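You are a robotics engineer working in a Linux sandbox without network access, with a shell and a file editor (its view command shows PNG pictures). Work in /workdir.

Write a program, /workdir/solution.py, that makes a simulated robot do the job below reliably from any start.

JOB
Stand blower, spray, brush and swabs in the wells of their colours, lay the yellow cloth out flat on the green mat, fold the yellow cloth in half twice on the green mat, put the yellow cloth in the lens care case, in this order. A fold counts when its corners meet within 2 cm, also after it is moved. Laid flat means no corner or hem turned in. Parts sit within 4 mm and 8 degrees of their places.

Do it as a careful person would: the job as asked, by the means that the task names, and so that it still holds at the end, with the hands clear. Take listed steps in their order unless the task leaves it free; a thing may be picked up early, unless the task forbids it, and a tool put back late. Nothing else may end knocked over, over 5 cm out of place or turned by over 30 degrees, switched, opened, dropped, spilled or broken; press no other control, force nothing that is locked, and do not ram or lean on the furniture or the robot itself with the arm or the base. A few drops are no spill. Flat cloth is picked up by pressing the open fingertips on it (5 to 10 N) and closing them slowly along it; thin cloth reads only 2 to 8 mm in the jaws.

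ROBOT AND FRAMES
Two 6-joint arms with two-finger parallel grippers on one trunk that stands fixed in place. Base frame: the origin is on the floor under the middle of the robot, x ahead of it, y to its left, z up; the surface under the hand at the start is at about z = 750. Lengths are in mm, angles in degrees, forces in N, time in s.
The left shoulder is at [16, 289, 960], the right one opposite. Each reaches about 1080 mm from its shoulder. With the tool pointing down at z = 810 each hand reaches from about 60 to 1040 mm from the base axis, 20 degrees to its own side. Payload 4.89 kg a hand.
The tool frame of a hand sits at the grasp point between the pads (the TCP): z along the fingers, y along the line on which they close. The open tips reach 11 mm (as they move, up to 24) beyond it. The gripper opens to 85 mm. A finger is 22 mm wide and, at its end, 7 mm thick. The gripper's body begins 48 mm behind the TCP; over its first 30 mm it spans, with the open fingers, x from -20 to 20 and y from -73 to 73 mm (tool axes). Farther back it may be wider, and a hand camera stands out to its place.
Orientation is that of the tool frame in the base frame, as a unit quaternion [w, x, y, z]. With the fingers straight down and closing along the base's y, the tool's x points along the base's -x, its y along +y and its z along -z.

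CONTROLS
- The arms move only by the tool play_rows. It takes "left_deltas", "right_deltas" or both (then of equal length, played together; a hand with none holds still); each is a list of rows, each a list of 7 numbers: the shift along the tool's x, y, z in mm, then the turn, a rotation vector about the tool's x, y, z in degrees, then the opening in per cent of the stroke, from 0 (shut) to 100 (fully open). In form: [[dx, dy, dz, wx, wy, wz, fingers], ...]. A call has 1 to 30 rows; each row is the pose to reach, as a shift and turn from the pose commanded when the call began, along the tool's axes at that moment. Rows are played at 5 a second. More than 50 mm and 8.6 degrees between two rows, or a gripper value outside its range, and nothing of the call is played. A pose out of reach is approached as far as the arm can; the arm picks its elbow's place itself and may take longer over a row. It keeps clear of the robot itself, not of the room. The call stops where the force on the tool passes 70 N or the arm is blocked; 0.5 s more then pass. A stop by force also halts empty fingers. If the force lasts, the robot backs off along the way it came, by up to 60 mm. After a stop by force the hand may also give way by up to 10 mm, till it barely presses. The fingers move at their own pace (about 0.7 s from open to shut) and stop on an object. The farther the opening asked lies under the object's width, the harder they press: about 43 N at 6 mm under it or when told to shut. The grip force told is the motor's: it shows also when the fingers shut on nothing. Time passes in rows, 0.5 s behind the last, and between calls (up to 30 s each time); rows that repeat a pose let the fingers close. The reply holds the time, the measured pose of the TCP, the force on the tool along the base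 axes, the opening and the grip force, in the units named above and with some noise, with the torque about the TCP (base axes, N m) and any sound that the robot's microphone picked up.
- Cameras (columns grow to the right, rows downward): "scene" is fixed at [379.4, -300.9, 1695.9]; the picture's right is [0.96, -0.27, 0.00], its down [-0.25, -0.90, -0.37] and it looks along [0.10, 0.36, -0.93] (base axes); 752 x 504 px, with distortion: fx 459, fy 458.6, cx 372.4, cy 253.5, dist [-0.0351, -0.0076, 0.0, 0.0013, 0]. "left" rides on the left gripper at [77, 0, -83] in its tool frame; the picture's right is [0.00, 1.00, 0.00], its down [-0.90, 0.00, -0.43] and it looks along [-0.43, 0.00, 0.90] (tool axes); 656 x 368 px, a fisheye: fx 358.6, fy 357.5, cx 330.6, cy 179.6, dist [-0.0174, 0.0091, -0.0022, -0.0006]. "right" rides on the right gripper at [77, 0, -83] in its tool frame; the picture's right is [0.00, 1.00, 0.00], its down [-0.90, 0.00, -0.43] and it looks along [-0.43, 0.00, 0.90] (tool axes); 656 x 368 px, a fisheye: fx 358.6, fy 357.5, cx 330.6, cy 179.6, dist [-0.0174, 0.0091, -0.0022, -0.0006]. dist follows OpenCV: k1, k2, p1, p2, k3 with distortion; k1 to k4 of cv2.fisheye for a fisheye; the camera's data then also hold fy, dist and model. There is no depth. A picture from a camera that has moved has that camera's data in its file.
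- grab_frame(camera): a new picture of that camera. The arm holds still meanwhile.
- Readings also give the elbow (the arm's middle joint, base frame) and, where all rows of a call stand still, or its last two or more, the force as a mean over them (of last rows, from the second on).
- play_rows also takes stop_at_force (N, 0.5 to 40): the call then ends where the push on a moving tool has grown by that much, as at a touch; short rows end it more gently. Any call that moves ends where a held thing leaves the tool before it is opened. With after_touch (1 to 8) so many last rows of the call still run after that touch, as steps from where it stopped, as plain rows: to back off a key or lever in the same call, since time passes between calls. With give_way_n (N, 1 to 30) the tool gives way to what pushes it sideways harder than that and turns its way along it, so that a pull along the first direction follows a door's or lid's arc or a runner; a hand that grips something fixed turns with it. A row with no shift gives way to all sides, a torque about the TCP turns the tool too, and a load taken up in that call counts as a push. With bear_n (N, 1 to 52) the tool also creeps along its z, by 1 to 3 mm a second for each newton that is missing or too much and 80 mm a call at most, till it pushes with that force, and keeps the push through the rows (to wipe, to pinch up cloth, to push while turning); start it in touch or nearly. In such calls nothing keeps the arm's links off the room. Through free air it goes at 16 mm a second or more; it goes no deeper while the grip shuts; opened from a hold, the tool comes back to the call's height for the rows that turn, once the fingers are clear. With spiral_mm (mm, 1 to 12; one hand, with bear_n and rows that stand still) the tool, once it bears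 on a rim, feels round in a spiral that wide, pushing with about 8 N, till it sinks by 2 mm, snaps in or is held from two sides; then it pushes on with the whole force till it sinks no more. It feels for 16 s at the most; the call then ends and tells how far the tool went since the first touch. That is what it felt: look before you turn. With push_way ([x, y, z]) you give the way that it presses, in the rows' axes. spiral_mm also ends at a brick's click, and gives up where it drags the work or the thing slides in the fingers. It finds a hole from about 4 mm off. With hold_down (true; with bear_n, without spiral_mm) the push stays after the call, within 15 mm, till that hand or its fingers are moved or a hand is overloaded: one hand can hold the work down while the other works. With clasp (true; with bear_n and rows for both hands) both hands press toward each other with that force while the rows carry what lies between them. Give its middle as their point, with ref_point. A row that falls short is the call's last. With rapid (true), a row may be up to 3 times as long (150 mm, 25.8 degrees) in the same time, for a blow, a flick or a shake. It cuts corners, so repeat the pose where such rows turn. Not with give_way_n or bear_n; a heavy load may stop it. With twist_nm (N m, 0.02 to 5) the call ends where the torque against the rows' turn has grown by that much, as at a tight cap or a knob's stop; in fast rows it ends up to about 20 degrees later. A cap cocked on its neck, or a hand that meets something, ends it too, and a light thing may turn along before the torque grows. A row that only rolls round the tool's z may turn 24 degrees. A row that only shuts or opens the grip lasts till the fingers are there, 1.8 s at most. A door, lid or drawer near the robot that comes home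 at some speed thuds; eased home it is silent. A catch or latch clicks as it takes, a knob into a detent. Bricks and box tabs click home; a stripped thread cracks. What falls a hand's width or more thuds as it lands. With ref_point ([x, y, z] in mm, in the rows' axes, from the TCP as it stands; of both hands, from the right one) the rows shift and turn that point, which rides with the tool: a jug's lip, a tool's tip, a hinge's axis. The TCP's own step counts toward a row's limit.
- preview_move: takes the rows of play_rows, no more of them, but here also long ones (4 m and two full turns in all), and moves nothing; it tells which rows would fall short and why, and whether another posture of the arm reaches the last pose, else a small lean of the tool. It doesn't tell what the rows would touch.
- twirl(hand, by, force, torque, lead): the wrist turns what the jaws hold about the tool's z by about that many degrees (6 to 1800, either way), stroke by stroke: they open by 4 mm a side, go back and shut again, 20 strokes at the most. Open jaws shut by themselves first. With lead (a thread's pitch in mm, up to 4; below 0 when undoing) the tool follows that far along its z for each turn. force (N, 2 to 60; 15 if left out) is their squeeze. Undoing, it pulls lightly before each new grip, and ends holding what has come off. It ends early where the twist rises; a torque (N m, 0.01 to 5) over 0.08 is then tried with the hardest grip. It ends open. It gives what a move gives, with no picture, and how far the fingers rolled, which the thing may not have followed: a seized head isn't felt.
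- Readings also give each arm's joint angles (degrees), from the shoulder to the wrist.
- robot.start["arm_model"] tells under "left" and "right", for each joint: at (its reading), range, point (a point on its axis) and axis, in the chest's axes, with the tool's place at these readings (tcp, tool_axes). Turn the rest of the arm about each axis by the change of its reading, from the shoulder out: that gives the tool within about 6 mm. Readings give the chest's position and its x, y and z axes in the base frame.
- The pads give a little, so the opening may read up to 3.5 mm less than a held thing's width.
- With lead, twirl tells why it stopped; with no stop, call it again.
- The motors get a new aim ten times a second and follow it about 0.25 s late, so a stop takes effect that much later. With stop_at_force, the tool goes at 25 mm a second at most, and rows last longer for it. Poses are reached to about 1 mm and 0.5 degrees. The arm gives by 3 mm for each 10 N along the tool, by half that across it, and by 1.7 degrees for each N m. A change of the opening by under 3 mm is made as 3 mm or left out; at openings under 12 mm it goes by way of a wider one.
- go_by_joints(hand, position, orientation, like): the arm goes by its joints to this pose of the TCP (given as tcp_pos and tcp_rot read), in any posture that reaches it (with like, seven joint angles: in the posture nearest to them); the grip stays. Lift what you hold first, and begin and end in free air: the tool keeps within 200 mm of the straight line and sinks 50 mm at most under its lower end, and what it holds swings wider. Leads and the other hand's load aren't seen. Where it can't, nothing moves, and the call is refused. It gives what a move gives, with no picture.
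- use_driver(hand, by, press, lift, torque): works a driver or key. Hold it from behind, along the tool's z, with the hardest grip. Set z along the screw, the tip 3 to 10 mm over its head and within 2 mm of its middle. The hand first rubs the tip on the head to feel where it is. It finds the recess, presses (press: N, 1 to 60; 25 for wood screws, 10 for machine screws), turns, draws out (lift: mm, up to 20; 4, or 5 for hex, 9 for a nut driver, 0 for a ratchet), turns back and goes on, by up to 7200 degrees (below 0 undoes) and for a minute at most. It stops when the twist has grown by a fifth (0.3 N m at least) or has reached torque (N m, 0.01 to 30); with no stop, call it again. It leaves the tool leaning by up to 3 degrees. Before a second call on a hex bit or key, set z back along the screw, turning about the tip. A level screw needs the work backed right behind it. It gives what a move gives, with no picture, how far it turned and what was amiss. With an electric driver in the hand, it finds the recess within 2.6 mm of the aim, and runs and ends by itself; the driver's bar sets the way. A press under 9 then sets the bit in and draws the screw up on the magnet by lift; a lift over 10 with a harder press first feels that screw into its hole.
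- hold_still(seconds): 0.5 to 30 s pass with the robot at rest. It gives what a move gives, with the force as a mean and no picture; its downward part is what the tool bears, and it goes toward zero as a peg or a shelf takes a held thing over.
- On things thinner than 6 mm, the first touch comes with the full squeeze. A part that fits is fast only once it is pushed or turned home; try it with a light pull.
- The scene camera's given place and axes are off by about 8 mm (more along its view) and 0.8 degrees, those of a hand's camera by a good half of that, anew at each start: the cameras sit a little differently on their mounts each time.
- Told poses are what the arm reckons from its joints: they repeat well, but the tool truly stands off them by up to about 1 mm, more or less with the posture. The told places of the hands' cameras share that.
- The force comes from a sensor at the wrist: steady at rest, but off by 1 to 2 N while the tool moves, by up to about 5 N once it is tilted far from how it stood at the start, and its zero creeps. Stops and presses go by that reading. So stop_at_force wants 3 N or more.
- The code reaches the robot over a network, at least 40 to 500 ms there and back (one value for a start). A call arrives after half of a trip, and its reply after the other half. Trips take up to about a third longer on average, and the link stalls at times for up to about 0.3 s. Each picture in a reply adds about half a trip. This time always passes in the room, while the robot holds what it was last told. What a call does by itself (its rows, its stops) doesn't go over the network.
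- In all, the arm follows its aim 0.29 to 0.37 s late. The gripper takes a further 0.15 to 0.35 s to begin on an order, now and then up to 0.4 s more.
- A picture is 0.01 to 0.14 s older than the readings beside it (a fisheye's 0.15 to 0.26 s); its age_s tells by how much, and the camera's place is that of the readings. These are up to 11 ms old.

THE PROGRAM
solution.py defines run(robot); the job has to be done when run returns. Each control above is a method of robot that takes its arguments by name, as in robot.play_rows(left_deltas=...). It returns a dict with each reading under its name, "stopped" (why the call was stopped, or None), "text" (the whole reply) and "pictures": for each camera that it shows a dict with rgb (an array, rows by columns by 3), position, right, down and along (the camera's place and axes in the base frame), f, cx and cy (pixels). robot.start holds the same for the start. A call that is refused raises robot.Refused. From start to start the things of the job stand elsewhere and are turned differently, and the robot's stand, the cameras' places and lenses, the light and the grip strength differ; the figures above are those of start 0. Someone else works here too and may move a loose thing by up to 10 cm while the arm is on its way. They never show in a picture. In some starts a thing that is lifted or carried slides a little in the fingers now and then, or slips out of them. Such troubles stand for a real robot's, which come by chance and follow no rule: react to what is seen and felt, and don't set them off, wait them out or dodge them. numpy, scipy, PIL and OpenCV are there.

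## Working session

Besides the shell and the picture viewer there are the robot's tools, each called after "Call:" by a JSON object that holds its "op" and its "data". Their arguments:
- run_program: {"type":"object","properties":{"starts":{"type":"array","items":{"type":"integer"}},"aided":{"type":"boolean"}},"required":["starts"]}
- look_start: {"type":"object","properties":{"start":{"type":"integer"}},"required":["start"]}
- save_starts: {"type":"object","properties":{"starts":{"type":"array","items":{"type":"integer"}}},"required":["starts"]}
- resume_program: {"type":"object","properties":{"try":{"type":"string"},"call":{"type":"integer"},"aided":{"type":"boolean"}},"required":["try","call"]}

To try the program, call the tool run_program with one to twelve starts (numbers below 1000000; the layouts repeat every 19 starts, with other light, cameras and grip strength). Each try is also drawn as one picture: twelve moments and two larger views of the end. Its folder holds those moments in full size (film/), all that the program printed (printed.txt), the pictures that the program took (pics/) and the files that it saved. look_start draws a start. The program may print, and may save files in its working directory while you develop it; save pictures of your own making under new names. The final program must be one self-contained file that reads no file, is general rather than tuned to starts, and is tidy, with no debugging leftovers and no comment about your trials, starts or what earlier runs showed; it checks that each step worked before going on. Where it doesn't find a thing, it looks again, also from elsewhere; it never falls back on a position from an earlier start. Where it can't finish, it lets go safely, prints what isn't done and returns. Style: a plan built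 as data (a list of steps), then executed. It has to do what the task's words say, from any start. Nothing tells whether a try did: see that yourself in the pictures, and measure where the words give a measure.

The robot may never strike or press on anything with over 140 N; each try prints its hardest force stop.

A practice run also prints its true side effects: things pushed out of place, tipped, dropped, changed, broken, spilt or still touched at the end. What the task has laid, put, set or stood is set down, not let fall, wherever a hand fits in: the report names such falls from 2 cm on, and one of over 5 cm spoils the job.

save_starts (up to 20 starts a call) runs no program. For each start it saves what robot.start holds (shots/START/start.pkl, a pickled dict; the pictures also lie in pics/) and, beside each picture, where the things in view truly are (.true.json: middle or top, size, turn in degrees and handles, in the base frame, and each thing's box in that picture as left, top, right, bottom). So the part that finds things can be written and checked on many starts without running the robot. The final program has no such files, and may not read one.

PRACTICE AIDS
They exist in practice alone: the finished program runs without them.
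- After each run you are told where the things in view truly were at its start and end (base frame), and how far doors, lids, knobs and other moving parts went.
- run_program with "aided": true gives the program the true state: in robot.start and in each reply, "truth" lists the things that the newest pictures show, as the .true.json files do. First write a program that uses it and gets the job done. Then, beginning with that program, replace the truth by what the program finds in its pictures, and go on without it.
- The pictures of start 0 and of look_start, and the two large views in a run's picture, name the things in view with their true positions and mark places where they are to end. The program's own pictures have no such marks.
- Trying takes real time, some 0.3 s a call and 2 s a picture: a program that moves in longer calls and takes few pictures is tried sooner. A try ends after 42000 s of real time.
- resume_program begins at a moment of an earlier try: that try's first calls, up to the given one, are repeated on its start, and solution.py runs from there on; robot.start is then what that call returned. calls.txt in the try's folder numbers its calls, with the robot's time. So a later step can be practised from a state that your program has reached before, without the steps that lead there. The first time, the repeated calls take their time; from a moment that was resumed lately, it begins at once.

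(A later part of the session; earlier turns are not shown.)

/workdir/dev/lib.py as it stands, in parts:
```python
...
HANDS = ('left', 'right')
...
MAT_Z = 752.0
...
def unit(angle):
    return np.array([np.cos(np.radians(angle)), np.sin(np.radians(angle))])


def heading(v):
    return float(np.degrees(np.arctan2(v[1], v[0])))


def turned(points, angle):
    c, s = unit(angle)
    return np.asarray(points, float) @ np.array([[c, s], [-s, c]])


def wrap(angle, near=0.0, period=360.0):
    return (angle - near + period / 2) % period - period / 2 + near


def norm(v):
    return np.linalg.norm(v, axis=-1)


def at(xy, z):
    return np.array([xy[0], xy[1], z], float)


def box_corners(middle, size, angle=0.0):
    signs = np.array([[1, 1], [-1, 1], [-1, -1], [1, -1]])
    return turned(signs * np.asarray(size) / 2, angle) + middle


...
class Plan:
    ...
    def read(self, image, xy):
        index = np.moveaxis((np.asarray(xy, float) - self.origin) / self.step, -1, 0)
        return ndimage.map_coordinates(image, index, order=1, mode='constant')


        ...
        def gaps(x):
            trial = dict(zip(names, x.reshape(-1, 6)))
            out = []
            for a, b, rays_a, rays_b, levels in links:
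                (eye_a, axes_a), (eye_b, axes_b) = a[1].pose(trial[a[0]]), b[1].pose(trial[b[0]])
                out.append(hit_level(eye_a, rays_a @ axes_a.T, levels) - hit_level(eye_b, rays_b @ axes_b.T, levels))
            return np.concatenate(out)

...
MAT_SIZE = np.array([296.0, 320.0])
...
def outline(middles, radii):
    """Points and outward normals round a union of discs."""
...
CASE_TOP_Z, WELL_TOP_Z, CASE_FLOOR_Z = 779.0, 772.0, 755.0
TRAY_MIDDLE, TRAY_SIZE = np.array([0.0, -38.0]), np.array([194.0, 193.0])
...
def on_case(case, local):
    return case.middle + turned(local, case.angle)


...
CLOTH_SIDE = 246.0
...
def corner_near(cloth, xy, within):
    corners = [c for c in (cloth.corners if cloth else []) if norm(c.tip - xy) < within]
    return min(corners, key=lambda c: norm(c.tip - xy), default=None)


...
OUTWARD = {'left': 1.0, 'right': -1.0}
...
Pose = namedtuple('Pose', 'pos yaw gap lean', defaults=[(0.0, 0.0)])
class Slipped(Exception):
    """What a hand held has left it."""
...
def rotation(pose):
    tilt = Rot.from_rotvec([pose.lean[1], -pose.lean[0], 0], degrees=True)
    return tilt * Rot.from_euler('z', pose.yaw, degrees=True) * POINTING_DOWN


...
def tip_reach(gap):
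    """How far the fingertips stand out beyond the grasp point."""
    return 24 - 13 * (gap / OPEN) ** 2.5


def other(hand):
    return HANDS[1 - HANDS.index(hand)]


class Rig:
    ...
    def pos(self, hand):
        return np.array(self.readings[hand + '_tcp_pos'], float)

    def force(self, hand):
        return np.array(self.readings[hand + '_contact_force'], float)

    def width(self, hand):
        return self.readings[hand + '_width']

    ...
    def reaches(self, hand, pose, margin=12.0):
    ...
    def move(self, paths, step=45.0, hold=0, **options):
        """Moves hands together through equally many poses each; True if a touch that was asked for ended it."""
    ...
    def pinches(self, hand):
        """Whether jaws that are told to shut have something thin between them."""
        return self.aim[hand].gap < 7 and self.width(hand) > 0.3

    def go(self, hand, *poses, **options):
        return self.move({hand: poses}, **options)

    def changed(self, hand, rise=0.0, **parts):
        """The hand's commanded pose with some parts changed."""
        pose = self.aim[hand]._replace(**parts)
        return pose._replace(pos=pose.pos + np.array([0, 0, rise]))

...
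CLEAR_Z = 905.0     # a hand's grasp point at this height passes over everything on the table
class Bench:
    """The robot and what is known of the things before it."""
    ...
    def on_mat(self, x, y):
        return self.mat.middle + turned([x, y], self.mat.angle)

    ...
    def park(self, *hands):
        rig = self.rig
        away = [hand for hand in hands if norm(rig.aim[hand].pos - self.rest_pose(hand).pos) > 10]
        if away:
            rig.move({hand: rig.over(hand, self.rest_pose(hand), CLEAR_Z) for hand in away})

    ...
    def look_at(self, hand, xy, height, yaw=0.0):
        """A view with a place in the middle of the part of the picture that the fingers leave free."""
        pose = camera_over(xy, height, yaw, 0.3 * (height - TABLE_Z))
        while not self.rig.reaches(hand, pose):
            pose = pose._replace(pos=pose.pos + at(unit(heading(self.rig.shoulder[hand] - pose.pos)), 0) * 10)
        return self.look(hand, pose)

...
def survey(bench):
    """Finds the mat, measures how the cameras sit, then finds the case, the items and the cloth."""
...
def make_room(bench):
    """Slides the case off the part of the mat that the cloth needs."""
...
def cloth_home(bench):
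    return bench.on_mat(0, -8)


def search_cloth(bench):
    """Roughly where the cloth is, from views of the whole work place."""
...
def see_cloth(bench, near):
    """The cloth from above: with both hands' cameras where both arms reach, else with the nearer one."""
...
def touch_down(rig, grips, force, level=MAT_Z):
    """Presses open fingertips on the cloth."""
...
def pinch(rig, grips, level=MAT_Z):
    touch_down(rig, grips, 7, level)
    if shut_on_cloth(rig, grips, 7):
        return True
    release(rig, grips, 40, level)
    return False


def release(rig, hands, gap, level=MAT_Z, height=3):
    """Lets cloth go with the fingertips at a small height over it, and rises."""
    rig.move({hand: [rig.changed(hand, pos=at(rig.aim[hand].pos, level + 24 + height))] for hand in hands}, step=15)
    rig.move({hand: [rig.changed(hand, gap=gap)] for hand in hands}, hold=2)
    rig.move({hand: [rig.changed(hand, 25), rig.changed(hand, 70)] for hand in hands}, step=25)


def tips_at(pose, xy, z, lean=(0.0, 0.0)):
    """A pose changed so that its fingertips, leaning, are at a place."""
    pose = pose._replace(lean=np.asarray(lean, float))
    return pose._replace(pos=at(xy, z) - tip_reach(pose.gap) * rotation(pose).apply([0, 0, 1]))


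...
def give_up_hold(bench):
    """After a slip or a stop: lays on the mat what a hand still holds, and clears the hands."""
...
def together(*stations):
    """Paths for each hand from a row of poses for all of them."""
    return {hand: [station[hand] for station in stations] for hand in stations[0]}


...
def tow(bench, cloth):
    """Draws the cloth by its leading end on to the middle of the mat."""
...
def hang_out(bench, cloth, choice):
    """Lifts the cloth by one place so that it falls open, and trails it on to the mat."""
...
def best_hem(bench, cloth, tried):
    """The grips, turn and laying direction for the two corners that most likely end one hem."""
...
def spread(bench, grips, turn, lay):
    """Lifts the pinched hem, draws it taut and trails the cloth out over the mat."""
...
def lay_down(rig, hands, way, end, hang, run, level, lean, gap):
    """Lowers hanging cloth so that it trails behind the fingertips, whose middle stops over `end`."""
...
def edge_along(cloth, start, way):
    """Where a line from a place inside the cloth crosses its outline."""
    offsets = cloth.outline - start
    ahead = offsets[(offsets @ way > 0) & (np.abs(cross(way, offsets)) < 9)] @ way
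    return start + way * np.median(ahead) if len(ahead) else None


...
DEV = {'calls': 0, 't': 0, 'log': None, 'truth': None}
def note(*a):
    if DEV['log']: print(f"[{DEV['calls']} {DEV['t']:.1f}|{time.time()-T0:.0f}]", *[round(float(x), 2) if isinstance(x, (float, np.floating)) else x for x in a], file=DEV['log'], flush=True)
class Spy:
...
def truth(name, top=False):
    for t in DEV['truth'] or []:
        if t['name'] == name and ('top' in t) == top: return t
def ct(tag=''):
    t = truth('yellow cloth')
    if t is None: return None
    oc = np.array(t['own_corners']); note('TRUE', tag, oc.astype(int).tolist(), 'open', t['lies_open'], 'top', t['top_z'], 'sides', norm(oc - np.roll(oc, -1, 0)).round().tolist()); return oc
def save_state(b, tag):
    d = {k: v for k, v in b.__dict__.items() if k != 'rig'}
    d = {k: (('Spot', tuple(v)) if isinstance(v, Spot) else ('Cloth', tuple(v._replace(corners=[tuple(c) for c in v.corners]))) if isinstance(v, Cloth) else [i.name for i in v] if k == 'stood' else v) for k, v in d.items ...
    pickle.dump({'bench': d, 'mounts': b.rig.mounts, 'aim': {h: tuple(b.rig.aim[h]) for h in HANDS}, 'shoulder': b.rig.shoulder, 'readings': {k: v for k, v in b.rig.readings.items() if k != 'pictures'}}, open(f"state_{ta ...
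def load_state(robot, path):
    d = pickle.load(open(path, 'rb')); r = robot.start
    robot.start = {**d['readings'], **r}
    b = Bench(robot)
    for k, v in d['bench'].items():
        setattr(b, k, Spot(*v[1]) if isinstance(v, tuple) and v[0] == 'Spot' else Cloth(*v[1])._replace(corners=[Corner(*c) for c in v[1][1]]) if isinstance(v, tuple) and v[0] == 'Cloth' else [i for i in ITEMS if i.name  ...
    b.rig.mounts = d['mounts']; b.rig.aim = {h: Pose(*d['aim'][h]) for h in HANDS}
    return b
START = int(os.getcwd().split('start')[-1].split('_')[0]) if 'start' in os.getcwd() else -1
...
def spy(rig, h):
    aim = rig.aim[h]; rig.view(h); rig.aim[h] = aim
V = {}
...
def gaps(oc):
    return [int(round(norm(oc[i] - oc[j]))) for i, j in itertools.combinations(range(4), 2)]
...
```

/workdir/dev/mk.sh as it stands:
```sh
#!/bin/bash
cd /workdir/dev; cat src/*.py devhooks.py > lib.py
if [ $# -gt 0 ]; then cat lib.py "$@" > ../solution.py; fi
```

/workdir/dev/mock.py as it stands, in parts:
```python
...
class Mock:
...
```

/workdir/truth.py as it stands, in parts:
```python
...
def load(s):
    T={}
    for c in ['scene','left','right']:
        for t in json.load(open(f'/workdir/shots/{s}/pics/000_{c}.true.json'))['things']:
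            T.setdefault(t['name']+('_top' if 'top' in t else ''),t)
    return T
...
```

```bash
cd /workdir; sed 's/^\[[^]]*\] //' runs/020_start0/log.txt | grep short | sed 's/would fall short//g; s/another posture of the arm reaches the last pose/AP/; s/the arm would meet/meet/' | cut -c1-230
```

```text
340 160 left L35 solo left hand : row 2, 3, 4, 5, 6 (row 2: meet the robot's body; short by 53.0 mm and 19.0 degrees; AP)
340 160 left L50 solo left hand : row 2, 3, 4, 5, 6, 7 (row 2: meet the robot's body; short by 80.0 mm and 34.0 degrees; AP)
340 160 left L50 help 90.0 10 left hand : row 2, 3, 4, 5, 6, 7 (row 2: meet the robot's body; short by 80.0 mm and 34.0 degrees; AP)
340 160 left L50 help 0.0 25 left hand : row 2, 3, 4, 5, 6, 7 (row 2: meet the robot's body; short by 80.0 mm and 34.0 degrees; AP)
340 160 left L50 help 150.0 10 left hand : row 2, 3, 4, 5, 6, 7 (row 2: meet the robot's body; short by 80.0 mm and 34.0 degrees; AP)
340 160 right L35 solo right hand : row 6, 7 (row 6: meet the other arm; short by 25.0 mm and 18.0 degrees; no clear posture reaches the last pose from here; it does with the tool turned by [0.0, 30.0, 0.0] degrees about the base 
340 160 right L50 solo right hand : row 6, 7 (row 6: meet the other arm; short by 44.0 mm and 33.0 degrees; no clear posture reaches the last pose from here; it does with the tool turned by [14.0, 21.0, 16.0] degrees about the bas
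340 160 right L50 help -90.0 10 left hand : row 6 (row 6: meet the other arm; short by 30.0 mm and 0.0 degrees; AP) | right hand : row 6 (row 6: the arm would meet the other arm; short by 30.0 mm and 23.0 degrees; no clear posture
340 160 right L50 help 0.0 25 left hand : row 6 (row 6: meet the other arm; short by 39.0 mm and 0.0 degrees; AP) | right hand : row 6 (row 6: the arm would meet the other arm; short by 39.0 mm and 30.0 degrees; no clear posture r
340 160 right L50 help -150.0 10 left hand : row 6 (row 6: meet the other arm; short by 30.0 mm and 0.0 degrees; AP) | right hand : row 6 (row 6: the arm would meet the other arm; short by 30.0 mm and 23.0 degrees; no clear postur
380 160 left L35 solo left hand : row 2, 3, 4, 5 (row 2: meet the robot's body; short by 32.0 mm and 13.0 degrees; AP)
380 160 left L50 solo left hand : row 2, 3, 4, 5, 6 (row 2: meet the robot's body; short by 64.0 mm and 31.0 degrees; AP)
380 160 left L50 help 90.0 10 left hand : row 2, 3, 4, 5, 6, 7 (row 2: meet the robot's body; short by 63.0 mm and 31.0 degrees; AP)
380 160 left L50 help 0.0 25 left hand : row 2, 3, 4, 5, 6, 7 (row 2: meet the robot's body; short by 63.0 mm and 31.0 degrees; AP)
380 160 left L50 help 150.0 10 left hand : row 2, 3, 4, 5, 6, 7 (row 2: meet the robot's body; short by 63.0 mm and 31.0 degrees; AP)
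380 160 right L35 solo right hand : row 7 (row 7: meet the other arm; short by 70.0 mm and 45.0 degrees; no clear posture reaches the last pose from here; it does with the tool turned by [0.0, 15.0, 0.0] degrees about the base axe
380 160 right L50 solo right hand : row 6, 7 (row 6: meet the other arm; short by 40.0 mm and 30.0 degrees; no clear posture reaches the last pose from here; it does with the tool turned by [10.0, 0.0, 11.0] degrees about the base
380 160 right L50 help -90.0 10 left hand : row 7 (row 7: meet the other arm; short by 71.0 mm and 0.0 degrees; AP) | right hand : row 7 (row 7: the arm would meet the other arm; short by 67.0 mm and 44.0 degrees; no clear posture
380 160 right L50 help 0.0 25 left hand : row 6, 7 (row 6: meet the other arm; short by 10.0 mm and 0.0 degrees; AP) | right hand : row 6 (row 6: the arm would meet the other arm; short by 10.0 mm and 7.0 degrees; no clear posture
380 160 right L50 help -150.0 10 left hand : row 7 (row 7: meet the other arm; short by 71.0 mm and 0.0 degrees; AP) | right hand : row 7 (row 7: the arm would meet the other arm; short by 67.0 mm and 44.0 degrees; no clear postur
440 160 left L50 solo left hand : row 2, 3, 4, 5 (row 2: meet the robot's body; short by 43.0 mm and 23.0 degrees; AP)
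440 160 left L50 help 90.0 10 left hand : row 2, 3, 4, 5 (row 2: meet the robot's body; short by 43.0 mm and 23.0 degrees; AP)
440 160 left L50 help 0.0 25 left hand : row 2, 3, 4, 5 (row 2: meet the robot's body; short by 43.0 mm and 23.0 degrees; AP)
440 160 left L50 help 150.0 10 left hand : row 2, 3, 4, 5 (row 2: meet the robot's body; short by 43.0 mm and 23.0 degrees; AP)
440 160 right L50 solo right hand : row 6, 7 (row 6: meet the other arm; short by 16.0 mm and 13.0 degrees; no clear posture reaches the last pose from here; it does with the tool turned by [0.0, 15.0, 0.0] degrees about the base 
540 160 left L50 help 90.0 10 right hand : row 2, 3 (row 2: joint 3 at its end (1 is at the shoulder); short by 17.0 mm and 2.0 degrees; AP)
540 160 left L50 help 0.0 25 right hand : row 2, 3, 4, 5 (row 2: joint 3 at its end (1 is at the shoulder); short by 83.0 mm and 5.0 degrees; AP)
540 160 left L50 help 150.0 10 right hand : row 2, 3 (row 2: joint 3 at its end (1 is at the shoulder); short by 17.0 mm and 3.0 degrees; AP)
```

View /workdir/runs/019_start96/film.png

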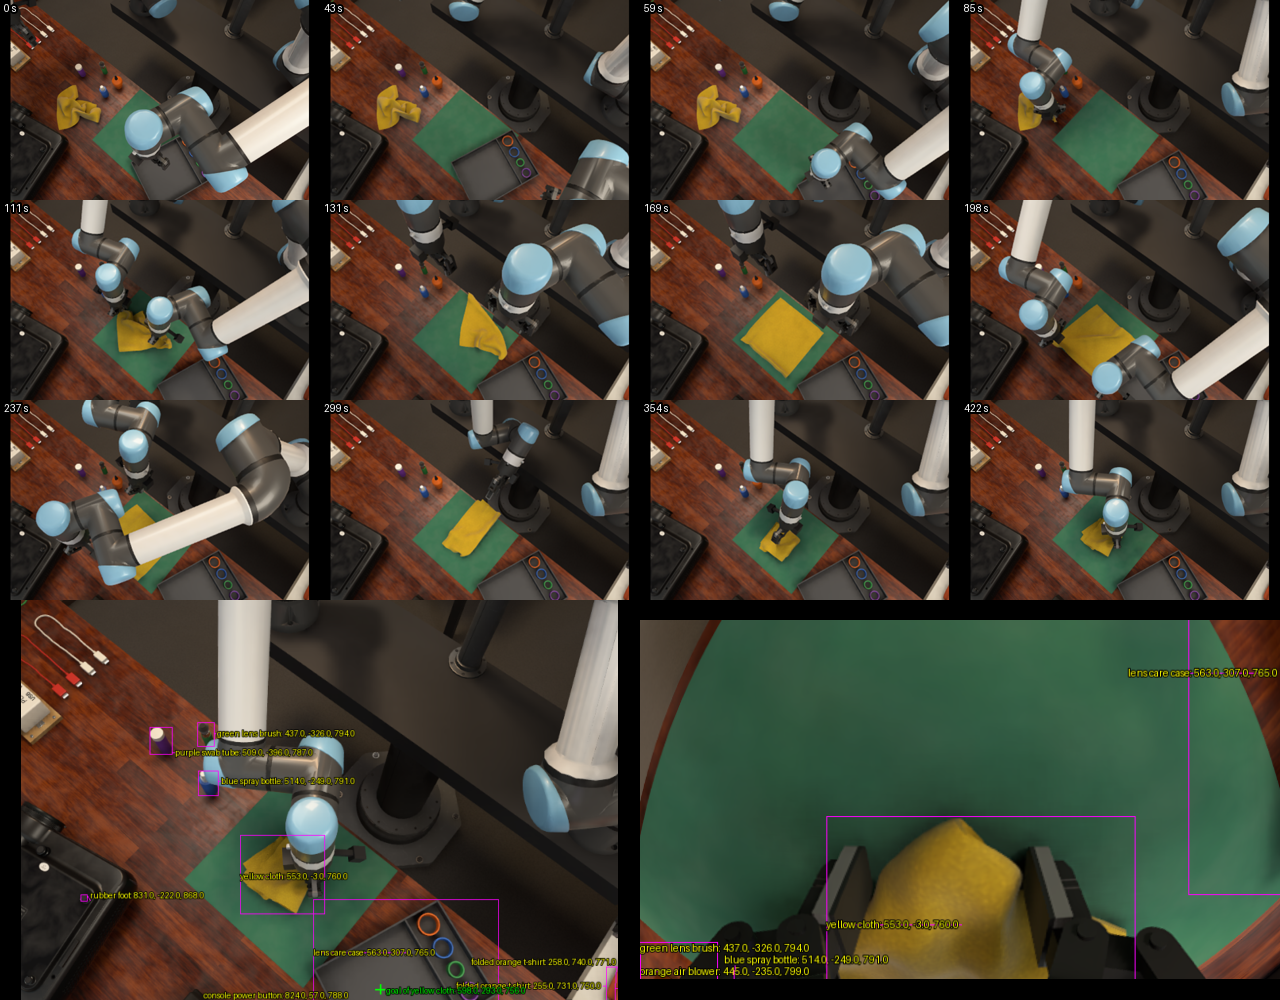

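```bash
cd /workdir; cat > dev/e15.py <<'E'
def rows_of(rig, hand, poses):
    start, back = rig.aim[hand].pos, rotation(rig.aim[hand]).inv()
    return [[*back.apply(p.pos - start).tolist(), *(back * rotation(p)).as_rotvec(degrees=True).tolist(), p.gap / .85] for p in poses]
def run(robot):
    b = Bench(Spy(robot)); rig = b.rig
    b.park(*HANDS)
    def show(tag, P):
        try: t = robot.preview_move(**{h + '_deltas': rows_of(rig, h, p) for h, p in P.items()})['text']
        except robot.Refused as x: t = 'REFUSED ' + str(x)
        note(tag, '#', t[:600].replace('\n', ' | '))
    for x, y in ((380, 10), (380, 160), (600, 60), (800, 10)):
        for yaw in (0, 45, 90, 135):
            for gap in (0., 32.):
                show(f'side {x} {y} yaw{yaw} gap{gap}', {h: [Pose(np.array([x, y + OUTWARD[h] * d / 2, 780.]), -OUTWARD[h] * yaw, gap) for d in (300, 200, 185, 170, 160, 150, 140, 130, 120, 110)] for h in HANDS})
    for xm, yc in ((494, 10), (494, 60), (494, 110), (494, 160), (544, 60), (544, 110), (644, 60), (694, 10), (694, 60)):
        xe = xm - 154; yc -= 15
        for th in (12, 25):
            ac, al = unit(th), unit(th - 90)
            for L in (40, 50):
                p0 = np.array([xe + 3, yc + 105 * ac[0]])
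                def g(s, z, yaw, gap=0.): return tips_at(Pose(None, yaw + th, gap), p0 + al * s, z, ac * L)
                path = [Pose(np.array([450., yc + 200, 950]), 45., 0.), g(0, 850, 90.), g(0, 756, 90., 50.)._replace(pos=g(0, 756, 90.).pos - at(ac * 35, -30)), g(0, 756, 90.), g(45, 820, 45.), g(105, 830, 0.), g(165, 820, -45.), g(210, 765, -90.)]
                def k(s, z, l): return tips_at(Pose(None, 90. + th, 0.), p0 + ac * 97 + al * s, z, -al * l)
                help_ = [Pose(np.array([650., -300, 1000]), 45., 0.), k(0, 850, 0), k(0, 800, 0), k(0, 756, 0), k(45, 820, 0), k(105, 830, 10), k(165, 820, 30), k(210, 765, 45)]
                show(f'p3 {xm} {yc + 15} th{th} L{L}', {'left': path, 'right': help_})
        for hand in HANDS:
            s = OUTWARD[hand]; ax = unit(0)
            def g(y, z, yaw): return tips_at(Pose(None, yaw, 0.), [xe + 3, yc + y], z, ax * 50)
            def k(y, z): return tips_at(Pose(None, 0., 0.), [xe + 92, yc + y], z, -ax * 0)
            show(f'p6 {xm} {yc + 15} {hand}', {hand: [Pose(np.array([450., yc + s * 200, 950]), s * 45., 0.), g(0, 850, s * 90.), g(0, 756, s * 90.), g(0, 900, s * 90.), g(60, 900, s * 90.), g(-90, 770, 0.)],
                 other(hand): [Pose(np.array([650., -s * 400, 1000]), 0., 0.), k(0, 850), k(0, 756), k(0, 900), k(60, 900), k(-90, 770)]})
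E
dev/mk.sh e15.py
```

```text
(no output)
```

Call:
{"op": "run_program", "data": {"starts": [0]}}

```text
start 0: the program ran to its end; ended at 41 s after 87 calls; force stops 0; side effects: none; picture: runs/021_start0/film.png
truly, at the start (base frame, mm): lens care case middle [581.0, 244.0, 766.0], turned -1.0 degrees; orange air blower middle [425.0, -238.0, 799.0], turned 104.0 degrees; blue spray bottle middle [510.0, -295.0, 791.0], turned 121.0 degrees; green lens brush middle [509.0, -173.0, 794.0], turned -173.0 degrees; purple swab tube middle [445.0, -330.0, 787.0], turned 134.0 degrees; yellow cloth middle [618.0, -223.0, 764.0], its own corners [[629.0, -134.0, 751.0], [566.0, -193.0, 751.0], [543.0, -328.0, 751.0], [720.0, -211.0, 751.0]], 39% lying open; green mat top [544.0, 60.0, 752.0], turned -90.0 degrees; lens care case top [580.0, 206.0, 757.0], turned -1.0 degrees; tilt foot middle [826.0, -306.0, 857.0], turned -78.0 degrees; lens cap middle [783.0, -383.0, 822.0], turned -78.0 degrees; focus ring middle [792.0, -381.0, 822.0], turned to 20.0 degrees (shut 0.0, open 120.0); rubber foot middle [831.0, -172.0, 868.0], turned -78.0 degrees; rubber foot middle [880.0, -395.0, 868.0], turned -78.0 degrees; projector middle [917.0, -270.0, 810.0], turned -78.0 degrees; console power button middle [824.0, 107.0, 788.0], slid to -0.0 (shut 0.0, open 2.0); dust filter middle [915.0, -125.0, 817.0], turned -78.0 degrees
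truly, at the end (base frame, mm): lens care case middle [581.0, 244.0, 766.0], turned -1.0 degrees; orange air blower middle [425.0, -238.0, 799.0], turned 104.0 degrees; blue spray bottle middle [510.0, -295.0, 791.0], turned 121.0 degrees; green lens brush middle [509.0, -173.0, 794.0], turned -173.0 degrees; purple swab tube middle [445.0, -330.0, 787.0], turned 134.0 degrees; yellow cloth middle [618.0, -223.0, 764.0], its own corners [[629.0, -134.0, 751.0], [566.0, -193.0, 751.0], [543.0, -328.0, 751.0], [720.0, -211.0, 751.0]], 39% lying open; green mat top [544.0, 60.0, 752.0], turned -90.0 degrees; lens care case top [580.0, 206.0, 757.0], turned -1.0 degrees; white power plug middle [441.0, -653.0, 755.0], turned 0.0 degrees; white power plug middle [483.0, -653.0, 755.0], turned 0.0 degrees; red video plug middle [526.0, -653.0, 756.0], turned 0.0 degrees; folded orange t-shirt middle [258.0, 790.0, 771.0], turned 1.0 degrees; red video plug middle [568.0, -653.0, 756.0], turned 0.0 degrees; folded orange t-shirt middle [255.0, 781.0, 750.0], turned -1.0 degrees; white power lead middle [462.0, -781.0, 753.0]; red video lead middle [547.0, -781.0, 753.0]
truly, parts that move: focus ring turns from 0 (shut) to 120 (open) degrees: 20 at the start, 20 to 20 on the way, 20 at the end; console power button slides from 0 (shut) to 2 (open) mm: -0 at the start, -0 to -0 on the way, -0 at the end
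```

```bash
cd /workdir; cat > dev/pv.py <<'E'
import re,sys
for l in open(sys.argv[1]):
    if '#' not in l: continue
    tag,t=l.split('] ',1)[1].split('#',1)
    r=re.findall(r'(left|right) hand would fall short: row ([\d, ]+) \(row \d+: ([^;]*); short by ([\d.]+)',t)
    print(tag,'OK' if 'every row' in t else [(h[0],rows.replace(' ',''),why.replace('the arm would meet the ','')[:12],int(float(s))) for h,rows,why,s in r] or t[:80])
E
python3 dev/pv.py runs/021_start0/log.txt
```

```text
side 380 10 yaw0 gap0.0  OK
side 380 10 yaw0 gap32.0  OK
side 380 10 yaw45 gap0.0  OK
side 380 10 yaw45 gap32.0  OK
side 380 10 yaw90 gap0.0  OK
side 380 10 yaw90 gap32.0  OK
side 380 10 yaw135 gap0.0  OK
side 380 10 yaw135 gap32.0  OK
side 380 160 yaw0 gap0.0  OK
side 380 160 yaw0 gap32.0  OK
side 380 160 yaw45 gap0.0  OK
side 380 160 yaw45 gap32.0  OK
side 380 160 yaw90 gap0.0  OK
side 380 160 yaw90 gap32.0  OK
side 380 160 yaw135 gap0.0  OK
side 380 160 yaw135 gap32.0  OK
side 600 60 yaw0 gap0.0  OK
side 600 60 yaw0 gap32.0  OK
side 600 60 yaw45 gap0.0  OK
side 600 60 yaw45 gap32.0  OK
side 600 60 yaw90 gap0.0  OK
side 600 60 yaw90 gap32.0  OK
side 600 60 yaw135 gap0.0  OK
side 600 60 yaw135 gap32.0  OK
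side 800 10 yaw0 gap0.0  OK
side 800 10 yaw0 gap32.0  OK
side 800 10 yaw45 gap0.0  OK
side 800 10 yaw45 gap32.0  OK
side 800 10 yaw90 gap0.0  OK
side 800 10 yaw90 gap32.0  OK
side 800 10 yaw135 gap0.0  OK
side 800 10 yaw135 gap32.0  OK
p3 494 10 th12 L40  OK
p3 494 10 th12 L50  OK
p3 494 10 th25 L40  OK
p3 494 10 th25 L50  [('l', '3', 'joint 6 at i', 13)]
p6 494 10 left  OK
p6 494 10 right  OK
p3 494 60 th12 L40  OK
p3 494 60 th12 L50  OK
p3 494 60 th25 L40  OK
p3 494 60 th25 L50  OK
p6 494 60 left  OK
p6 494 60 right  OK
p3 494 110 th12 L40  OK
p3 494 110 th12 L50  [('l', '2,3,4', "robot's body", 53)]
p3 494 110 th25 L40  OK
p3 494 110 th25 L50  OK
p6 494 110 left  OK
p6 494 110 right  OK
p3 494 160 th12 L40  [('l', '2,3,4,5', "robot's body", 56), ('r', '4', 'other arm', 21)]
p3 494 160 th12 L50  [('l', '2,3,4,5', "robot's body", 80), ('r', '4', 'other arm', 41)]
p3 494 160 th25 L40  OK
p3 494 160 th25 L50  [('l', '2,3,4,5', "robot's body", 69), ('r', '4', 'other arm', 30)]
p6 494 160 left  [('l', '2,3,4,5,6', "robot's body", 78)]
p6 494 160 right  OK
p3 544 60 th12 L40  OK
p3 544 60 th12 L50  OK
p3 544 60 th25 L40  OK
p3 544 60 th25 L50  OK
p6 544 60 left  OK
p6 544 60 right  OK
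p3 544 110 th12 L40  OK
p3 544 110 th12 L50  OK
p3 544 110 th25 L40  OK
p3 544 110 th25 L50  OK
p6 544 110 left  OK
p6 544 110 right  OK
p3 644 60 th12 L40  OK
p3 644 60 th12 L50  OK
p3 644 60 th25 L40  OK
p3 644 60 th25 L50  OK
p6 644 60 left  OK
p6 644 60 right  OK
p3 694 10 th12 L40  OK
p3 694 10 th12 L50  OK
p3 694 10 th25 L40  OK
p3 694 10 th25 L50  OK
p6 694 10 left  OK
p6 694 10 right  OK
p3 694 60 th12 L40  OK
p3 694 60 th12 L50  OK
p3 694 60 th25 L40  OK
p3 694 60 th25 L50  OK
p6 694 60 left  OK
p6 694 60 right  OK
```

```bash
cd /workdir
cat > dev/e16.py <<'E'
STYLES = {'A15': (15, 15, 90, 34.), 'A30': (30, 13, 90, 32.), 'A38': (38, 13, 90, 44.), 'B24': (13, 24, 0, 30.), 'B30': (13, 30, 0, 30.), 'D': (26, 26, 45, 32.)}
TABLE = {114: ('B24 B24 B24', 3, 15, 45), 115: ('B30 B30 B24', 3, 12, 45), 116: ('A30 A30 A30', 3, 15, 25), 119: ('A38 A30 A38', 6, 15, 45),
         120: ('D D B24', 3, 18, 45), 121: ('A15 A15 B30', 6, 12, 45), 122: ('B24 A30 B30', 3, 15, None), 123: ('A30 B24 D', 3, 15, 45),
         124: ('B30 A15 A30', 6, 15, 25), 125: ('D A38 B24', 3, 12, 25), 126: ('A15 B30 B30', 3, 15, 45), 130: ('A38 B24 A30', 6, 18, 45)}
def fine_grips(b, ends, turn, lay, style):
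    u, v, phi, gap = STYLES[style]; cs = [corner_near(b.cloth, e, 1) for e in ends]
    outward = heading(cs[1].tip - cs[0].tip) - 90; far = unit(lay)[0] > 0
    grips, inward, yaws = {}, {}, {}
    for hand, k in zip(HANDS, (1, 0) if far else (0, 1)):
        c, s = cs[k], (1, -1)[k]; square = outward + 135 * s; skew = np.clip(wrap(c.inward - square), -20, 20)
        along, normal = square + skew - 45 * s, square + skew + 45 * s
        yaws[hand] = b.mat.angle - OUTWARD[hand] * (phi if far else {0: 0, 45: 135, 90: 90}[phi])
        grips[hand] = Pose(at(c.tip + unit(along) * v + unit(normal) * u, CLEAR_Z), yaws[hand] - turn + skew, gap)
        inward[hand] = unit(along + phi * s)
    return grips, inward, yaws
def sweep_shut(rig, inward, force, lift=14):
    begin = {h: rig.aim[h] for h in inward}
    def pose(h, g): return begin[h]._replace(pos=begin[h].pos + at(inward[h] * (begin[h].gap - g) / 2, 0), gap=g)
    try:
        rig.move({h: [pose(h, g) for g in (*np.repeat(np.linspace(begin[h].gap, 13, 5)[1:], 2), 2.)] + [pose(h, 2.)._replace(gap=0.)] for h in inward}, bear_n=force)
        rig.move({h: [rig.changed(h, lift)] for h in inward}, hold=1)
    except Slipped: return False
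    note('PINCH', [rig.width(h) for h in inward])
    return all(rig.pinches(h) for h in inward)
def fine_spread(b, ends, turn, lay, style):
    rig = b.rig; u, v, phi, gap = STYLES[style]; note('STYLE', style, 'lay', lay, 'turn', turn)
    grips, inward, yaws = fine_grips(b, ends, turn, lay, style)
    if style == 'A15':
        if not pinch(rig, grips): return
    else:
        touch_down(rig, grips, 7)
        if not sweep_shut(rig, inward, 7): release(rig, HANDS, 40); return
    home, way = cloth_home(b), unit(lay); begin = {h: rig.aim[h] for h in HANDS}
    middle, span = (begin['left'].pos + begin['right'].pos)[:2] / 2, norm(begin['left'].pos - begin['right'].pos); across = b.mat.angle + 90
    def holding(xy, z, apart, share=1.0):
        side = unit(across - turn * (1 - share)) * apart / 2
        return {h: Pose(at(xy + OUTWARD[h] * side, z), share * yaws[h] + (1 - share) * begin[h].yaw, 0.0) for h in HANDS}
    hanging, slack = home - way * 60, max(span - 8, 150)
    rig.move(together(*[holding(middle + (hanging - middle) * k, 830 + 240 * k, span + (slack - span) * k, k) for k in np.linspace(0, 1, 7)]), step=35, hold=1)
    rig.move(together(holding(hanging, 1070, slack + 60)), step=4, stop_at_force=3)
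    span = norm(rig.pos('left') - rig.pos('right')) - 3; note('TAUT', span, rig.width('left'), rig.width('right')); rig.view('scene'); ct('hanging')
    if not all(rig.pinches(h) for h in HANDS): raise Slipped('cloth')
    sin, cos = np.sin(np.radians(phi)), np.cos(np.radians(phi))
    end = home + way * (CLOTH_SIDE / 2 - u - sin * gap / 2 - 8)
    if way[0] > 0:
        back = home - way * (MAT_SIZE[0] / 2 + 25); stations = [(hanging, 1070), (back, 1060), (back, 830), (back + way * 40, 800), (end - way * 30, 797)]
    else:
        back = home - way * 185
        while not all(rig.reaches(h, p) for h, p in holding(back, 1030, span).items()): back = back + way * 10
        stations = [(hanging, 1070), (back, 1030), (back + way * 15, 995), (back + way * 60, 975), (end - way * 45, 805)]
    path = [holding(xy, z, span) for xy, z in stations]
    if style == 'A15':
        rig.move(together(*path, holding(end, 788, span)), step=25)
        rig.move({h: [rig.changed(h, gap=44.)] for h in HANDS}, hold=2); rig.move({h: [rig.changed(h, 40)] for h in HANDS}, step=25)
        rig.view('scene'); ct('released')
        rig.move(together(holding(end + way * 24, 828, 160), holding(end + way * 24, 787, 160), holding(end + way * 6, 786, 160), holding(end - way * 6, 781, 160)), step=12, hold=1)
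        rig.move({h: [rig.aim[h]] for h in HANDS}, hold=3, bear_n=4)
        rig.move({h: [rig.changed(h, pos=rig.aim[h].pos + at(way * 28, 0))] for h in HANDS}, step=6, hold=1, bear_n=4)
    else:
        rig.move(together(*path, holding(end + way * 6 * sin, 791, span), holding(end + way * 6 * sin, 791, span), holding(end, 779, span - 8 * cos)), step=25, hold=1)
        spy(rig, 'left'); rig.move({h: [rig.aim[h]] for h in HANDS}, hold=3, bear_n=4)
        out = {h: way * sin + unit(across) * OUTWARD[h] * cos for h in HANDS}; low = {h: rig.aim[h] for h in HANDS}
        def opened(h, g, more=0.): return low[h]._replace(pos=low[h].pos + at(out[h] * g / 2 + more * (way * 10 + unit(across) * OUTWARD[h] * (1 + 4 * cos)), 0), gap=g)
        rig.move({h: [opened(h, g) for g in np.repeat(np.linspace(13, gap + 2, 4), 2)] + [opened(h, gap + 2, .5), opened(h, gap + 2, 1.)] for h in HANDS}, hold=1, bear_n=4)
        spy(rig, 'left')
    rig.move({h: [rig.changed(h, 20), rig.changed(h, 70)] for h in HANDS}, step=25)
def flatten(b, styles):
    near = b.heap.mean(axis=0) if len(b.heap) else search_cloth(b); tried = []; done = 0
    for attempt in range(8):
        cloth = see_cloth(b, near); t = truth('yellow cloth'); oc = np.array(t['own_corners']); near = cloth_home(b); side = norm(oc - np.roll(oc, 1, 0)).min()
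        if done >= 2 and t['lies_open'] >= 0.98 and side > 238 or done >= 3 and t['lies_open'] >= 0.94 and side > 224: return True
        if attempt == 7: return t['lies_open'] >= 0.93 and side > 220
        try:
            if norm(cloth.outline.mean(axis=0) - near) > 110: near = tow(b, cloth)
            elif hem := best_hem(b, cloth, tried):
                _, grips, turn, lay, ends = hem; tried = tried[-1:] + [ends]
                if norm(ends[0] - ends[1]) > 225 and all(abs(corner_near(cloth, e, 1).angle - 90) < 22 for e in ends) and t['lies_open'] > 0.75:
                    done += 1; fine_spread(b, ends, turn, lay, styles[(done - 1) % 3])
                elif pinch(b.rig, grips): spread(b, grips, turn, lay)
            else: near = hang_out(b, cloth, attempt)
        except (Slipped, Blocked) as e: note('EXC', e); give_up_hold(b)
def drape(b):
    rig = b.rig; oc = ct('flat'); order = np.argsort(-oc[:, 1]); ends = [sorted(order[:2], key=lambda i: oc[i, 0]), sorted(order[2:], key=lambda i: oc[i, 0])]
    b.ends = ends; p, q = oc[ends[0], :2].mean(0), oc[ends[1], :2].mean(0); a = heading(p - q) - 90
    grips = {'left': Pose(at(p - unit(a + 90) * 14, CLEAR_Z), a - 90, 34.), 'right': Pose(at(q + unit(a + 90) * 14, CLEAR_Z), a + 90, 34.)}
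    if not pinch(rig, grips): raise Spoiled
    rig.move({h: [rig.changed(h, pos=at(rig.aim[h].pos, 905))] for h in HANDS}, step=25); rig.view('scene'); ct('draped')
    lay_down(rig, HANDS, unit(a), b.on_mat(20, -8), 108, 158, MAT_Z, 0, 30)
    see_cloth(b, b.on_mat(-30, 0)); note('GAPS fold1', gaps(ct('fold1')), b.cloth.size)
def open_ends(b):
    t = np.array(truth('yellow cloth')['own_corners']); return t[b.ends[0], :2].mean(0), t[b.ends[1], :2].mean(0)
def table_edge(b): return b.on_mat(-154, 0)[0]
def shove(b, contacts, angle, goals, goal_angle, gap):
    rig = b.rig
    start = {h: Pose(at(c + unit(angle) * 21, CLEAR_Z), angle, gap) for h, c in contacts.items()}
    touch_down(rig, start, 2.5); z = {h: rig.pos(h)[2] - 0.2 for h in start}; note('LEVEL', z)
    rig.move({h: [Pose(at(contacts[h] + unit(angle) * 11, z[h]), angle, gap), Pose(at(goals[h] + unit(goal_angle) * 11, z[h]), goal_angle, gap)] for h in start}, step=5, hold=1)
    spy(rig, list(start)[0])
    rig.move({h: [rig.changed(h, pos=rig.aim[h].pos + at(unit(goal_angle) * 7, 2)), rig.changed(h, pos=rig.aim[h].pos + at(unit(goal_angle) * 12, 80))] for h in start}, step=20)
def push_strip(b, spot, over, slant):
    for _ in range(2):
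        cl, cr = open_ends(b); a = heading(cl - cr) - 90; m = (cl + cr) / 2; half = norm(cl - cr) / 2
        reach = half - 16 if spot == 'end' else 0; miss = (m + unit(a + 90) * reach)[0] - (table_edge(b) - over); note('OVER', over - miss, 'angle', a)
        if miss < 3: return
        goal_a = b.mat.angle + slant; goal = np.array([table_edge(b) - over + reach * unit(goal_a)[1], m[1] - 61 * (unit(goal_a)[1] - unit(a)[1]) - miss * unit((a + goal_a) / 2)[1]])
        depth = {h: (edge_along(b.cloth, m + turned([60, OUTWARD[h] * 80], a), unit(a)) - m) @ unit(a) for h in HANDS}
        shove(b, {h: m + turned([depth[h], OUTWARD[h] * 80], a) for h in HANDS}, a, {h: goal + turned([depth[h], OUTWARD[h] * 80], goal_a) for h in HANDS}, goal_a, 28.)
        see_cloth(b, b.on_mat(-80, 0)); note('GAPS pushed', gaps(ct('pushed')), b.cloth.size)
def face_grip(rig, hand, place, inward, yaw, lean):
    shut = tips_at(Pose(None, yaw, 0.0), place, MAT_Z + 5, inward * lean)
    grip = shut._replace(gap=54.0); before = grip._replace(pos=grip.pos - rotation(grip).apply([0, 0, 50]))
    rig.go(hand, *rig.over(hand, before, CLEAR_Z), hold=2); spy(rig, hand); f0 = rig.force(hand)
    rig.go(hand, grip, step=15, hold=2); spy(rig, hand); note('ATGRIP', rig.pos(hand) - grip.pos, rig.force(hand) - f0)
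    rig.go(hand, *[grip._replace(gap=g) for g in (42, 30, 18, 0)], hold=2); note('FACE', rig.width(hand), rig.pos(hand) - grip.pos, rig.force(hand) - f0); spy(rig, hand); ct('gripped')
    rig.aim[hand] = shut
def crease_grip(b, hand, edge, across, yaw):
    rig = b.rig; grip = Pose(at(edge + across * (17 - 22), CLEAR_Z), yaw, 34.)
    rig.go(hand, *rig.over(hand, grip, 960)); touch_down(rig, {hand: grip}, 6)
    ok = sweep_shut(rig, {hand: -across}, 6, 3); spy(rig, hand); ct('helper'); return ok
def tip_of(pose): return pose.pos + tip_reach(pose.gap) * rotation(pose).apply([0, 0, 1])
def p3(b, over, lean2):
    rig = b.rig; push_strip(b, 'end', over, 12); save_state(b, 'edge'); b.park('right')
    cl, cr = open_ends(b); a = heading(cl - cr) - 90; across, along = unit(a), unit(a - 90)
    start = cl + along * 16; bite = (table_edge(b) + 4 - start[0]) / across[0]; start = start + across * bite; note('BITE', bite)
    face_grip(rig, 'left', start, across, a + 90, 50); run = norm(cl - cr) - 32; hands = ['left']
    if lean2 is not None:
        if not crease_grip(b, 'right', edge_along(b.cloth, cl + along * 15 + across * 60, across), across, a - 90): note('HELPER MISSED')
        hands = list(HANDS)
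    begin = {h: rig.aim[h] for h in hands}; tips = {h: tip_of(begin[h]) for h in hands}
    def arch(angles):
        path = {h: [] for h in hands}
        for t in np.radians(angles):
            shift, z = along * run * (1 - np.cos(t)) / 2, MAT_Z + 5 + 15 * t / np.pi + 72 * np.sin(t)
            path['left'].append(tips_at(Pose(None, a + 90 - np.degrees(t), 0.), tips['left'][:2] + shift, z, across * 50))
            if 'right' in path: path['right'].append(tips_at(begin['right'], tips['right'][:2] + shift, z, -along * lean2 * max(2 * t / np.pi - .6, 0) / 1.4))
        return path
    rig.move(arch([15, 30, 50, 70, 90]), step=15, hold=1); spy(rig, 'left'); rig.view('scene'); ct('arch')
    rig.move(arch([110, 130, 150, 165, 180]), step=12, hold=1); spy(rig, 'left'); note('GAPS down', gaps(ct('down')))
    if 'right' in hands:
        rig.go('right', rig.changed('right', gap=30.), hold=2); p = rig.aim['right']
        rig.go('right', p._replace(pos=p.pos - rotation(p).apply([0, 0, 40])), p._replace(pos=p.pos + at(along * 60, 130), lean=(0., 0.)), step=20); spy(rig, 'right'); ct('helper off')
    open_away(rig, 'left', across, 40., 25)
    see_cloth(b, b.on_mat(-70, -50)); note('GAPS fold2', gaps(ct('fold2')), b.cloth.size)
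def open_away(rig, hand, way, gap, back):
    rig.go(hand, rig.changed(hand, gap=gap), hold=3); spy(rig, hand); ct('opened'); p = rig.aim[hand]
    rig.go(hand, p._replace(pos=p.pos + at(-way * back * .5, 1)), p._replace(pos=p.pos + at(-way * back, 12)), p._replace(pos=p.pos + at(-way * (back + 5), 50)), step=10)
    rig.go(hand, rig.changed(hand, 70, lean=(0., 0.)))
def p6(b, over, lean2):
    rig = b.rig; push_strip(b, 'middle', over, 0); save_state(b, 'edge'); b.park('left')
    cl, cr = open_ends(b); a = heading(cl - cr) - 90; across, along = unit(a), unit(a - 90); m = (cl + cr) / 2
    bite = (table_edge(b) + 4 - m[0]) / across[0]; note('BITE', bite)
    face_grip(rig, 'right', m + across * bite, across, a + 90, 50)
    if not crease_grip(b, 'left', edge_along(b.cloth, m + across * 60, across), across, a - 90): note('HELPER MISSED')
    begin = {h: rig.aim[h] for h in HANDS}; tips = {h: tip_of(begin[h]) for h in HANDS}
    def held(fwd, s, z, share=0.):
        return {'right': tips_at(Pose(None, a + 90 - 90 * share, 0.), tips['right'][:2] + across * fwd + along * s, MAT_Z + z, across * 50),
                'left': tips_at(begin['left'], tips['left'][:2] + across * fwd + along * s, MAT_Z + z, -along * lean2 * share)}
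    rig.move(together(held(0, 0, 40), held(45, 0, 140), held(45, -60, 140)), step=20, hold=3); spy(rig, 'right'); rig.view('scene'); ct('draped')
    rig.move(together(held(45, -50, 112), held(45, 50, 30, .7), held(45, 95, 16, 1.)), step=15, hold=1); spy(rig, 'right'); note('GAPS down', gaps(ct('down')))
    rig.go('left', rig.changed('left', gap=30.), hold=2); p = rig.aim['left']
    rig.go('left', p._replace(pos=p.pos - rotation(p).apply([0, 0, 40])), p._replace(pos=p.pos + at(across * 60, 130), lean=(0., 0.)), step=20)
    open_away(rig, 'right', across, 14., 30)
    see_cloth(b, b.on_mat(-40, 30)); note('GAPS fold2', gaps(ct('fold2')), b.cloth.size)
def packet_frame(b):
    p = b.cloth; c = np.array(truth('yellow cloth')['own_corners'])[:, :2].mean(0); a = p.angle
    return c, a, np.sign((p.middle - c) @ unit(a + 90))
def to_tray(b, over):
    rig, hand = b.rig, 'left'
    for _ in range(2):
        p = b.cloth; c, a, s = packet_frame(b); spot = c + unit(a + 90) * s * 42; miss = spot[0] - (table_edge(b) - over); note('OVER2', over - miss, 'angle', a)
        if miss < 3: break
        b.park('right'); contact = edge_along(p, p.middle, unit(a)); local = turned(contact - spot, -a); goal_a = b.mat.angle
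        goal = np.array([table_edge(b) - over + turned(local, goal_a)[0], contact[1] - miss * unit(a / 2)[1]])
        shove(b, {hand: contact}, a, {hand: goal}, goal_a, 64.)
        see_cloth(b, p.middle - [miss, 0]); note('GAPS pushed2', gaps(ct('pushed2')), b.cloth.size)
    save_state(b, 'edge2'); b.park('right'); c, a, s = packet_frame(b); spot = c + unit(a + 90) * s * 42; way = unit(a); bite = (table_edge(b) + 4 - spot[0]) / way[0]; note('BITE2', bite)
    face_grip(rig, hand, spot + way * bite, way, a - 90, 45); begin = rig.aim[hand]; t0 = tip_of(begin)[:2]
    rig.go(hand, *[tips_at(begin, t0 + way * f, MAT_Z + z, way * l) for f, z, l in ((5, 25, 45), (40, 80, 40), (85, 130, 35), (85, 230, 35))], step=20, hold=2)
    spy(rig, hand); rig.view('scene'); note('GAPS hang', gaps(ct('hang')), rig.width(hand))
    tray = on_case(b.case, TRAY_MIDDLE); psi = min((wrap(b.case.angle + k) for k in (0, 90, 180)), key=lambda x: abs(x - 15)); way = unit(psi); note('PSI', psi)
    def held(f, z): return tips_at(Pose(None, psi - 90, 0.), tray + way * f - unit(psi + 90) * s * 19, CASE_FLOOR_Z + z, way * 35)
    rig.go(hand, held(72, 227), step=30); rig.go(hand, held(72, 122), step=20, hold=3); spy(rig, hand); ct('over tray')
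    rig.go(hand, held(64, 100), held(-20, 32), held(-36, 20), step=12, hold=1); spy(rig, hand); note('GAPS laid', gaps(ct('laid')), rig.force(hand))
    open_away(rig, hand, way, 36., 10)
    view = b.look_at(hand, tray, 1050); note('GAPS tray', gaps(ct('tray')), 'tray', tray)
    oc = ct('before dab'); spot = oc[:, :2].mean(0) + way * 9 + unit(psi + 90) * s * 25
    touch_down(rig, {hand: Pose(at(spot, CLEAR_Z), psi - 90, 0.)}, 4, CASE_FLOOR_Z + 12); rig.go(hand, rig.changed(hand, 20), rig.changed(hand, 90), step=20)
    view = b.look_at(hand, tray, 1050); note('GAPS final', gaps(ct('final')))
def run(robot):
    b = Bench(Spy(robot)); rig = b.rig
    styles, kind, over, lean2 = TABLE[START]; V.update(air=12); note('V', TABLE[START])
    try:
        survey(b); make_room(b)
        if not flatten(b, styles.split()): note('NOT FLAT'); return
        save_state(b, 'flat'); drape(b); save_state(b, 'strip')
        (p3 if kind == 3 else p6)(b, over, lean2); save_state(b, 'packet')
        if b.cloth.size.max() < 175: to_tray(b, over)
    except Exception: note(traceback.format_exc()); print('exception')
E
cat > /tmp/mk16.py <<'E'
import sys; sys.argv=['x','114']; sys.path.insert(0,'/workdir/dev')
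import mock; from mock import *
import lib
exec(open('/workdir/dev/e16.py').read(), lib.__dict__)
lib.V.update(air=12)
path='/workdir/runs/007_start64/state_room.pkl'
shapes=[box_corners([545,5],[244,244],2)]
m=Mock(shapes,pickle.load(open(path,'rb'))['readings'])
m.r.pop('truth',None); b=load_state(Spy(m),path); b.rig.mounts={}
def settruth(c): lib.DEV['truth']=[{'name':'yellow cloth','own_corners':c,'lies_open':1,'top_z':760}]
settruth([[666,132,753],[422,130,753],[424,-112,755],[666,-112,753]])
b.heap=np.array([[544,10.]])
for st_ in lib.STYLES:
  for lay in (0,180):
    c=see_cloth(b,np.array([545.,5])); cs=sorted(c.corners,key=lambda k:heading(k.tip-c.middle))
    ends=(cs[1].tip,cs[2].tip) if lay==0 else (cs[3].tip,cs[0].tip)
    turn=wrap(lay-(heading(ends[1]-ends[0])-90))
    g,i,y=lib.fine_grips(b,ends,turn,lay,st_); print(st_,lay,[(h,g[h].pos[:2].round(),round(g[h].yaw),i[h].round(2)) for h in HANDS])
    t=DEV['t']; lib.fine_spread(b,ends,turn,lay,st_); print(DEV['t']-t)
print(lib.flatten(b,'B24 A30 D'.split()))
m.shapes=[box_corners([515,5],[124,244],2)]
lib.drape(b); print('drape',DEV['t'])
settruth([[453,127,757],[455,128,753],[457,-117,753],[458,-116,757]])
lib.push_strip(b,'end',15,12); print('push',DEV['t'],b.rig.aim)
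settruth([[373,127,757],[375,128,753],[423,-112,753],[424,-111,757]]); m.shapes=[box_corners([460,20],[124,244],12)]; see_cloth(b,np.array([460.,20]))
lib.p3(b,15,45); print('p3',DEV['t']); lib.p3(b,15,None)
settruth([[373,127,757],[375,128,753],[375,-112,753],[374,-111,757]]); m.shapes=[box_corners([436,8],[124,244],0)]; see_cloth(b,np.array([436.,8]))
lib.p6(b,15,45); print('p6',DEV['t'])
settruth([[423,-110,757],[425,-108,753],[423,-112,753],[424,-111,757]]); m.shapes=[box_corners([472,-38],[124,124],12)]; see_cloth(b,np.array([472.,-38]))
lib.to_tray(b,15); print('tray',DEV['t'])
E
dev/mk.sh e16.py; python3 /tmp/mk16.py 2>&1 | tail -50
```

```text
A15 0 [('left', array([649., 116.]), -87, array([-1.  , -0.05])), ('right', array([657., -98.]), 93, array([-1.  , -0.05]))]
32.2
A15 180 [('left', array([434., 109.]), -88, array([1.  , 0.04])), ('right', array([ 442., -106.]), 93, array([1.  , 0.04]))]
31.199999999999996
A30 0 [('left', array([634., 117.]), -88, array([-1.  , -0.04])), ('right', array([ 641., -101.]), 93, array([-1.  , -0.05]))]
29.10000000000001
A30 180 [('left', array([449., 111.]), -88, array([1.  , 0.04])), ('right', array([ 457., -107.]), 93, array([1.  , 0.04]))]
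28.500000000000014
A38 0 [('left', array([626., 117.]), -88, array([-1.  , -0.04])), ('right', array([ 633., -101.]), 93, array([-1.  , -0.05]))]
29.099999999999994
A38 180 [('left', array([457., 111.]), -88, array([1.  , 0.04])), ('right', array([ 465., -107.]), 93, array([1.  , 0.04]))]
28.30000000000001
B24 0 [('left', array([651., 107.]), 2, array([ 0.04, -1.  ])), ('right', array([657., -89.]), 3, array([-0.05,  1.  ]))]
29.200000000000017
B24 180 [('left', array([432., 100.]), 2, array([ 0.04, -1.  ])), ('right', array([439., -97.]), 3, array([-0.04,  1.  ]))]
26.899999999999977
B30 0 [('left', array([652., 101.]), 2, array([ 0.04, -1.  ])), ('right', array([657., -83.]), 3, array([-0.05,  1.  ]))]
29.199999999999932
B30 180 [('left', array([432.,  94.]), 2, array([ 0.04, -1.  ])), ('right', array([439., -91.]), 3, array([-0.04,  1.  ]))]
26.899999999999977
D 0 [('left', array([639., 105.]), -43, array([-0.68, -0.73])), ('right', array([644., -88.]), 48, array([-0.74,  0.67]))]
28.799999999999955
D 180 [('left', array([445.,  98.]), -133, array([ 0.73, -0.68])), ('right', array([452., -94.]), 138, array([0.68, 0.74]))]
29.69999999999999
True
drape 489.89999999999975
push 520.0999999999997 {'left': Pose(pos=array([ 404.14,  138.98, 1117.75]), yaw=0.0, gap=85.0, lean=array([-0., -0.])), 'right': Pose(pos=array([ 404.14, -121.02, 1117.75]), yaw=0.0, gap=85.0, lean=array([ 0., -0.]))}
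p3 592.7999999999998
p6 694.5
tray 779.0999999999999
```

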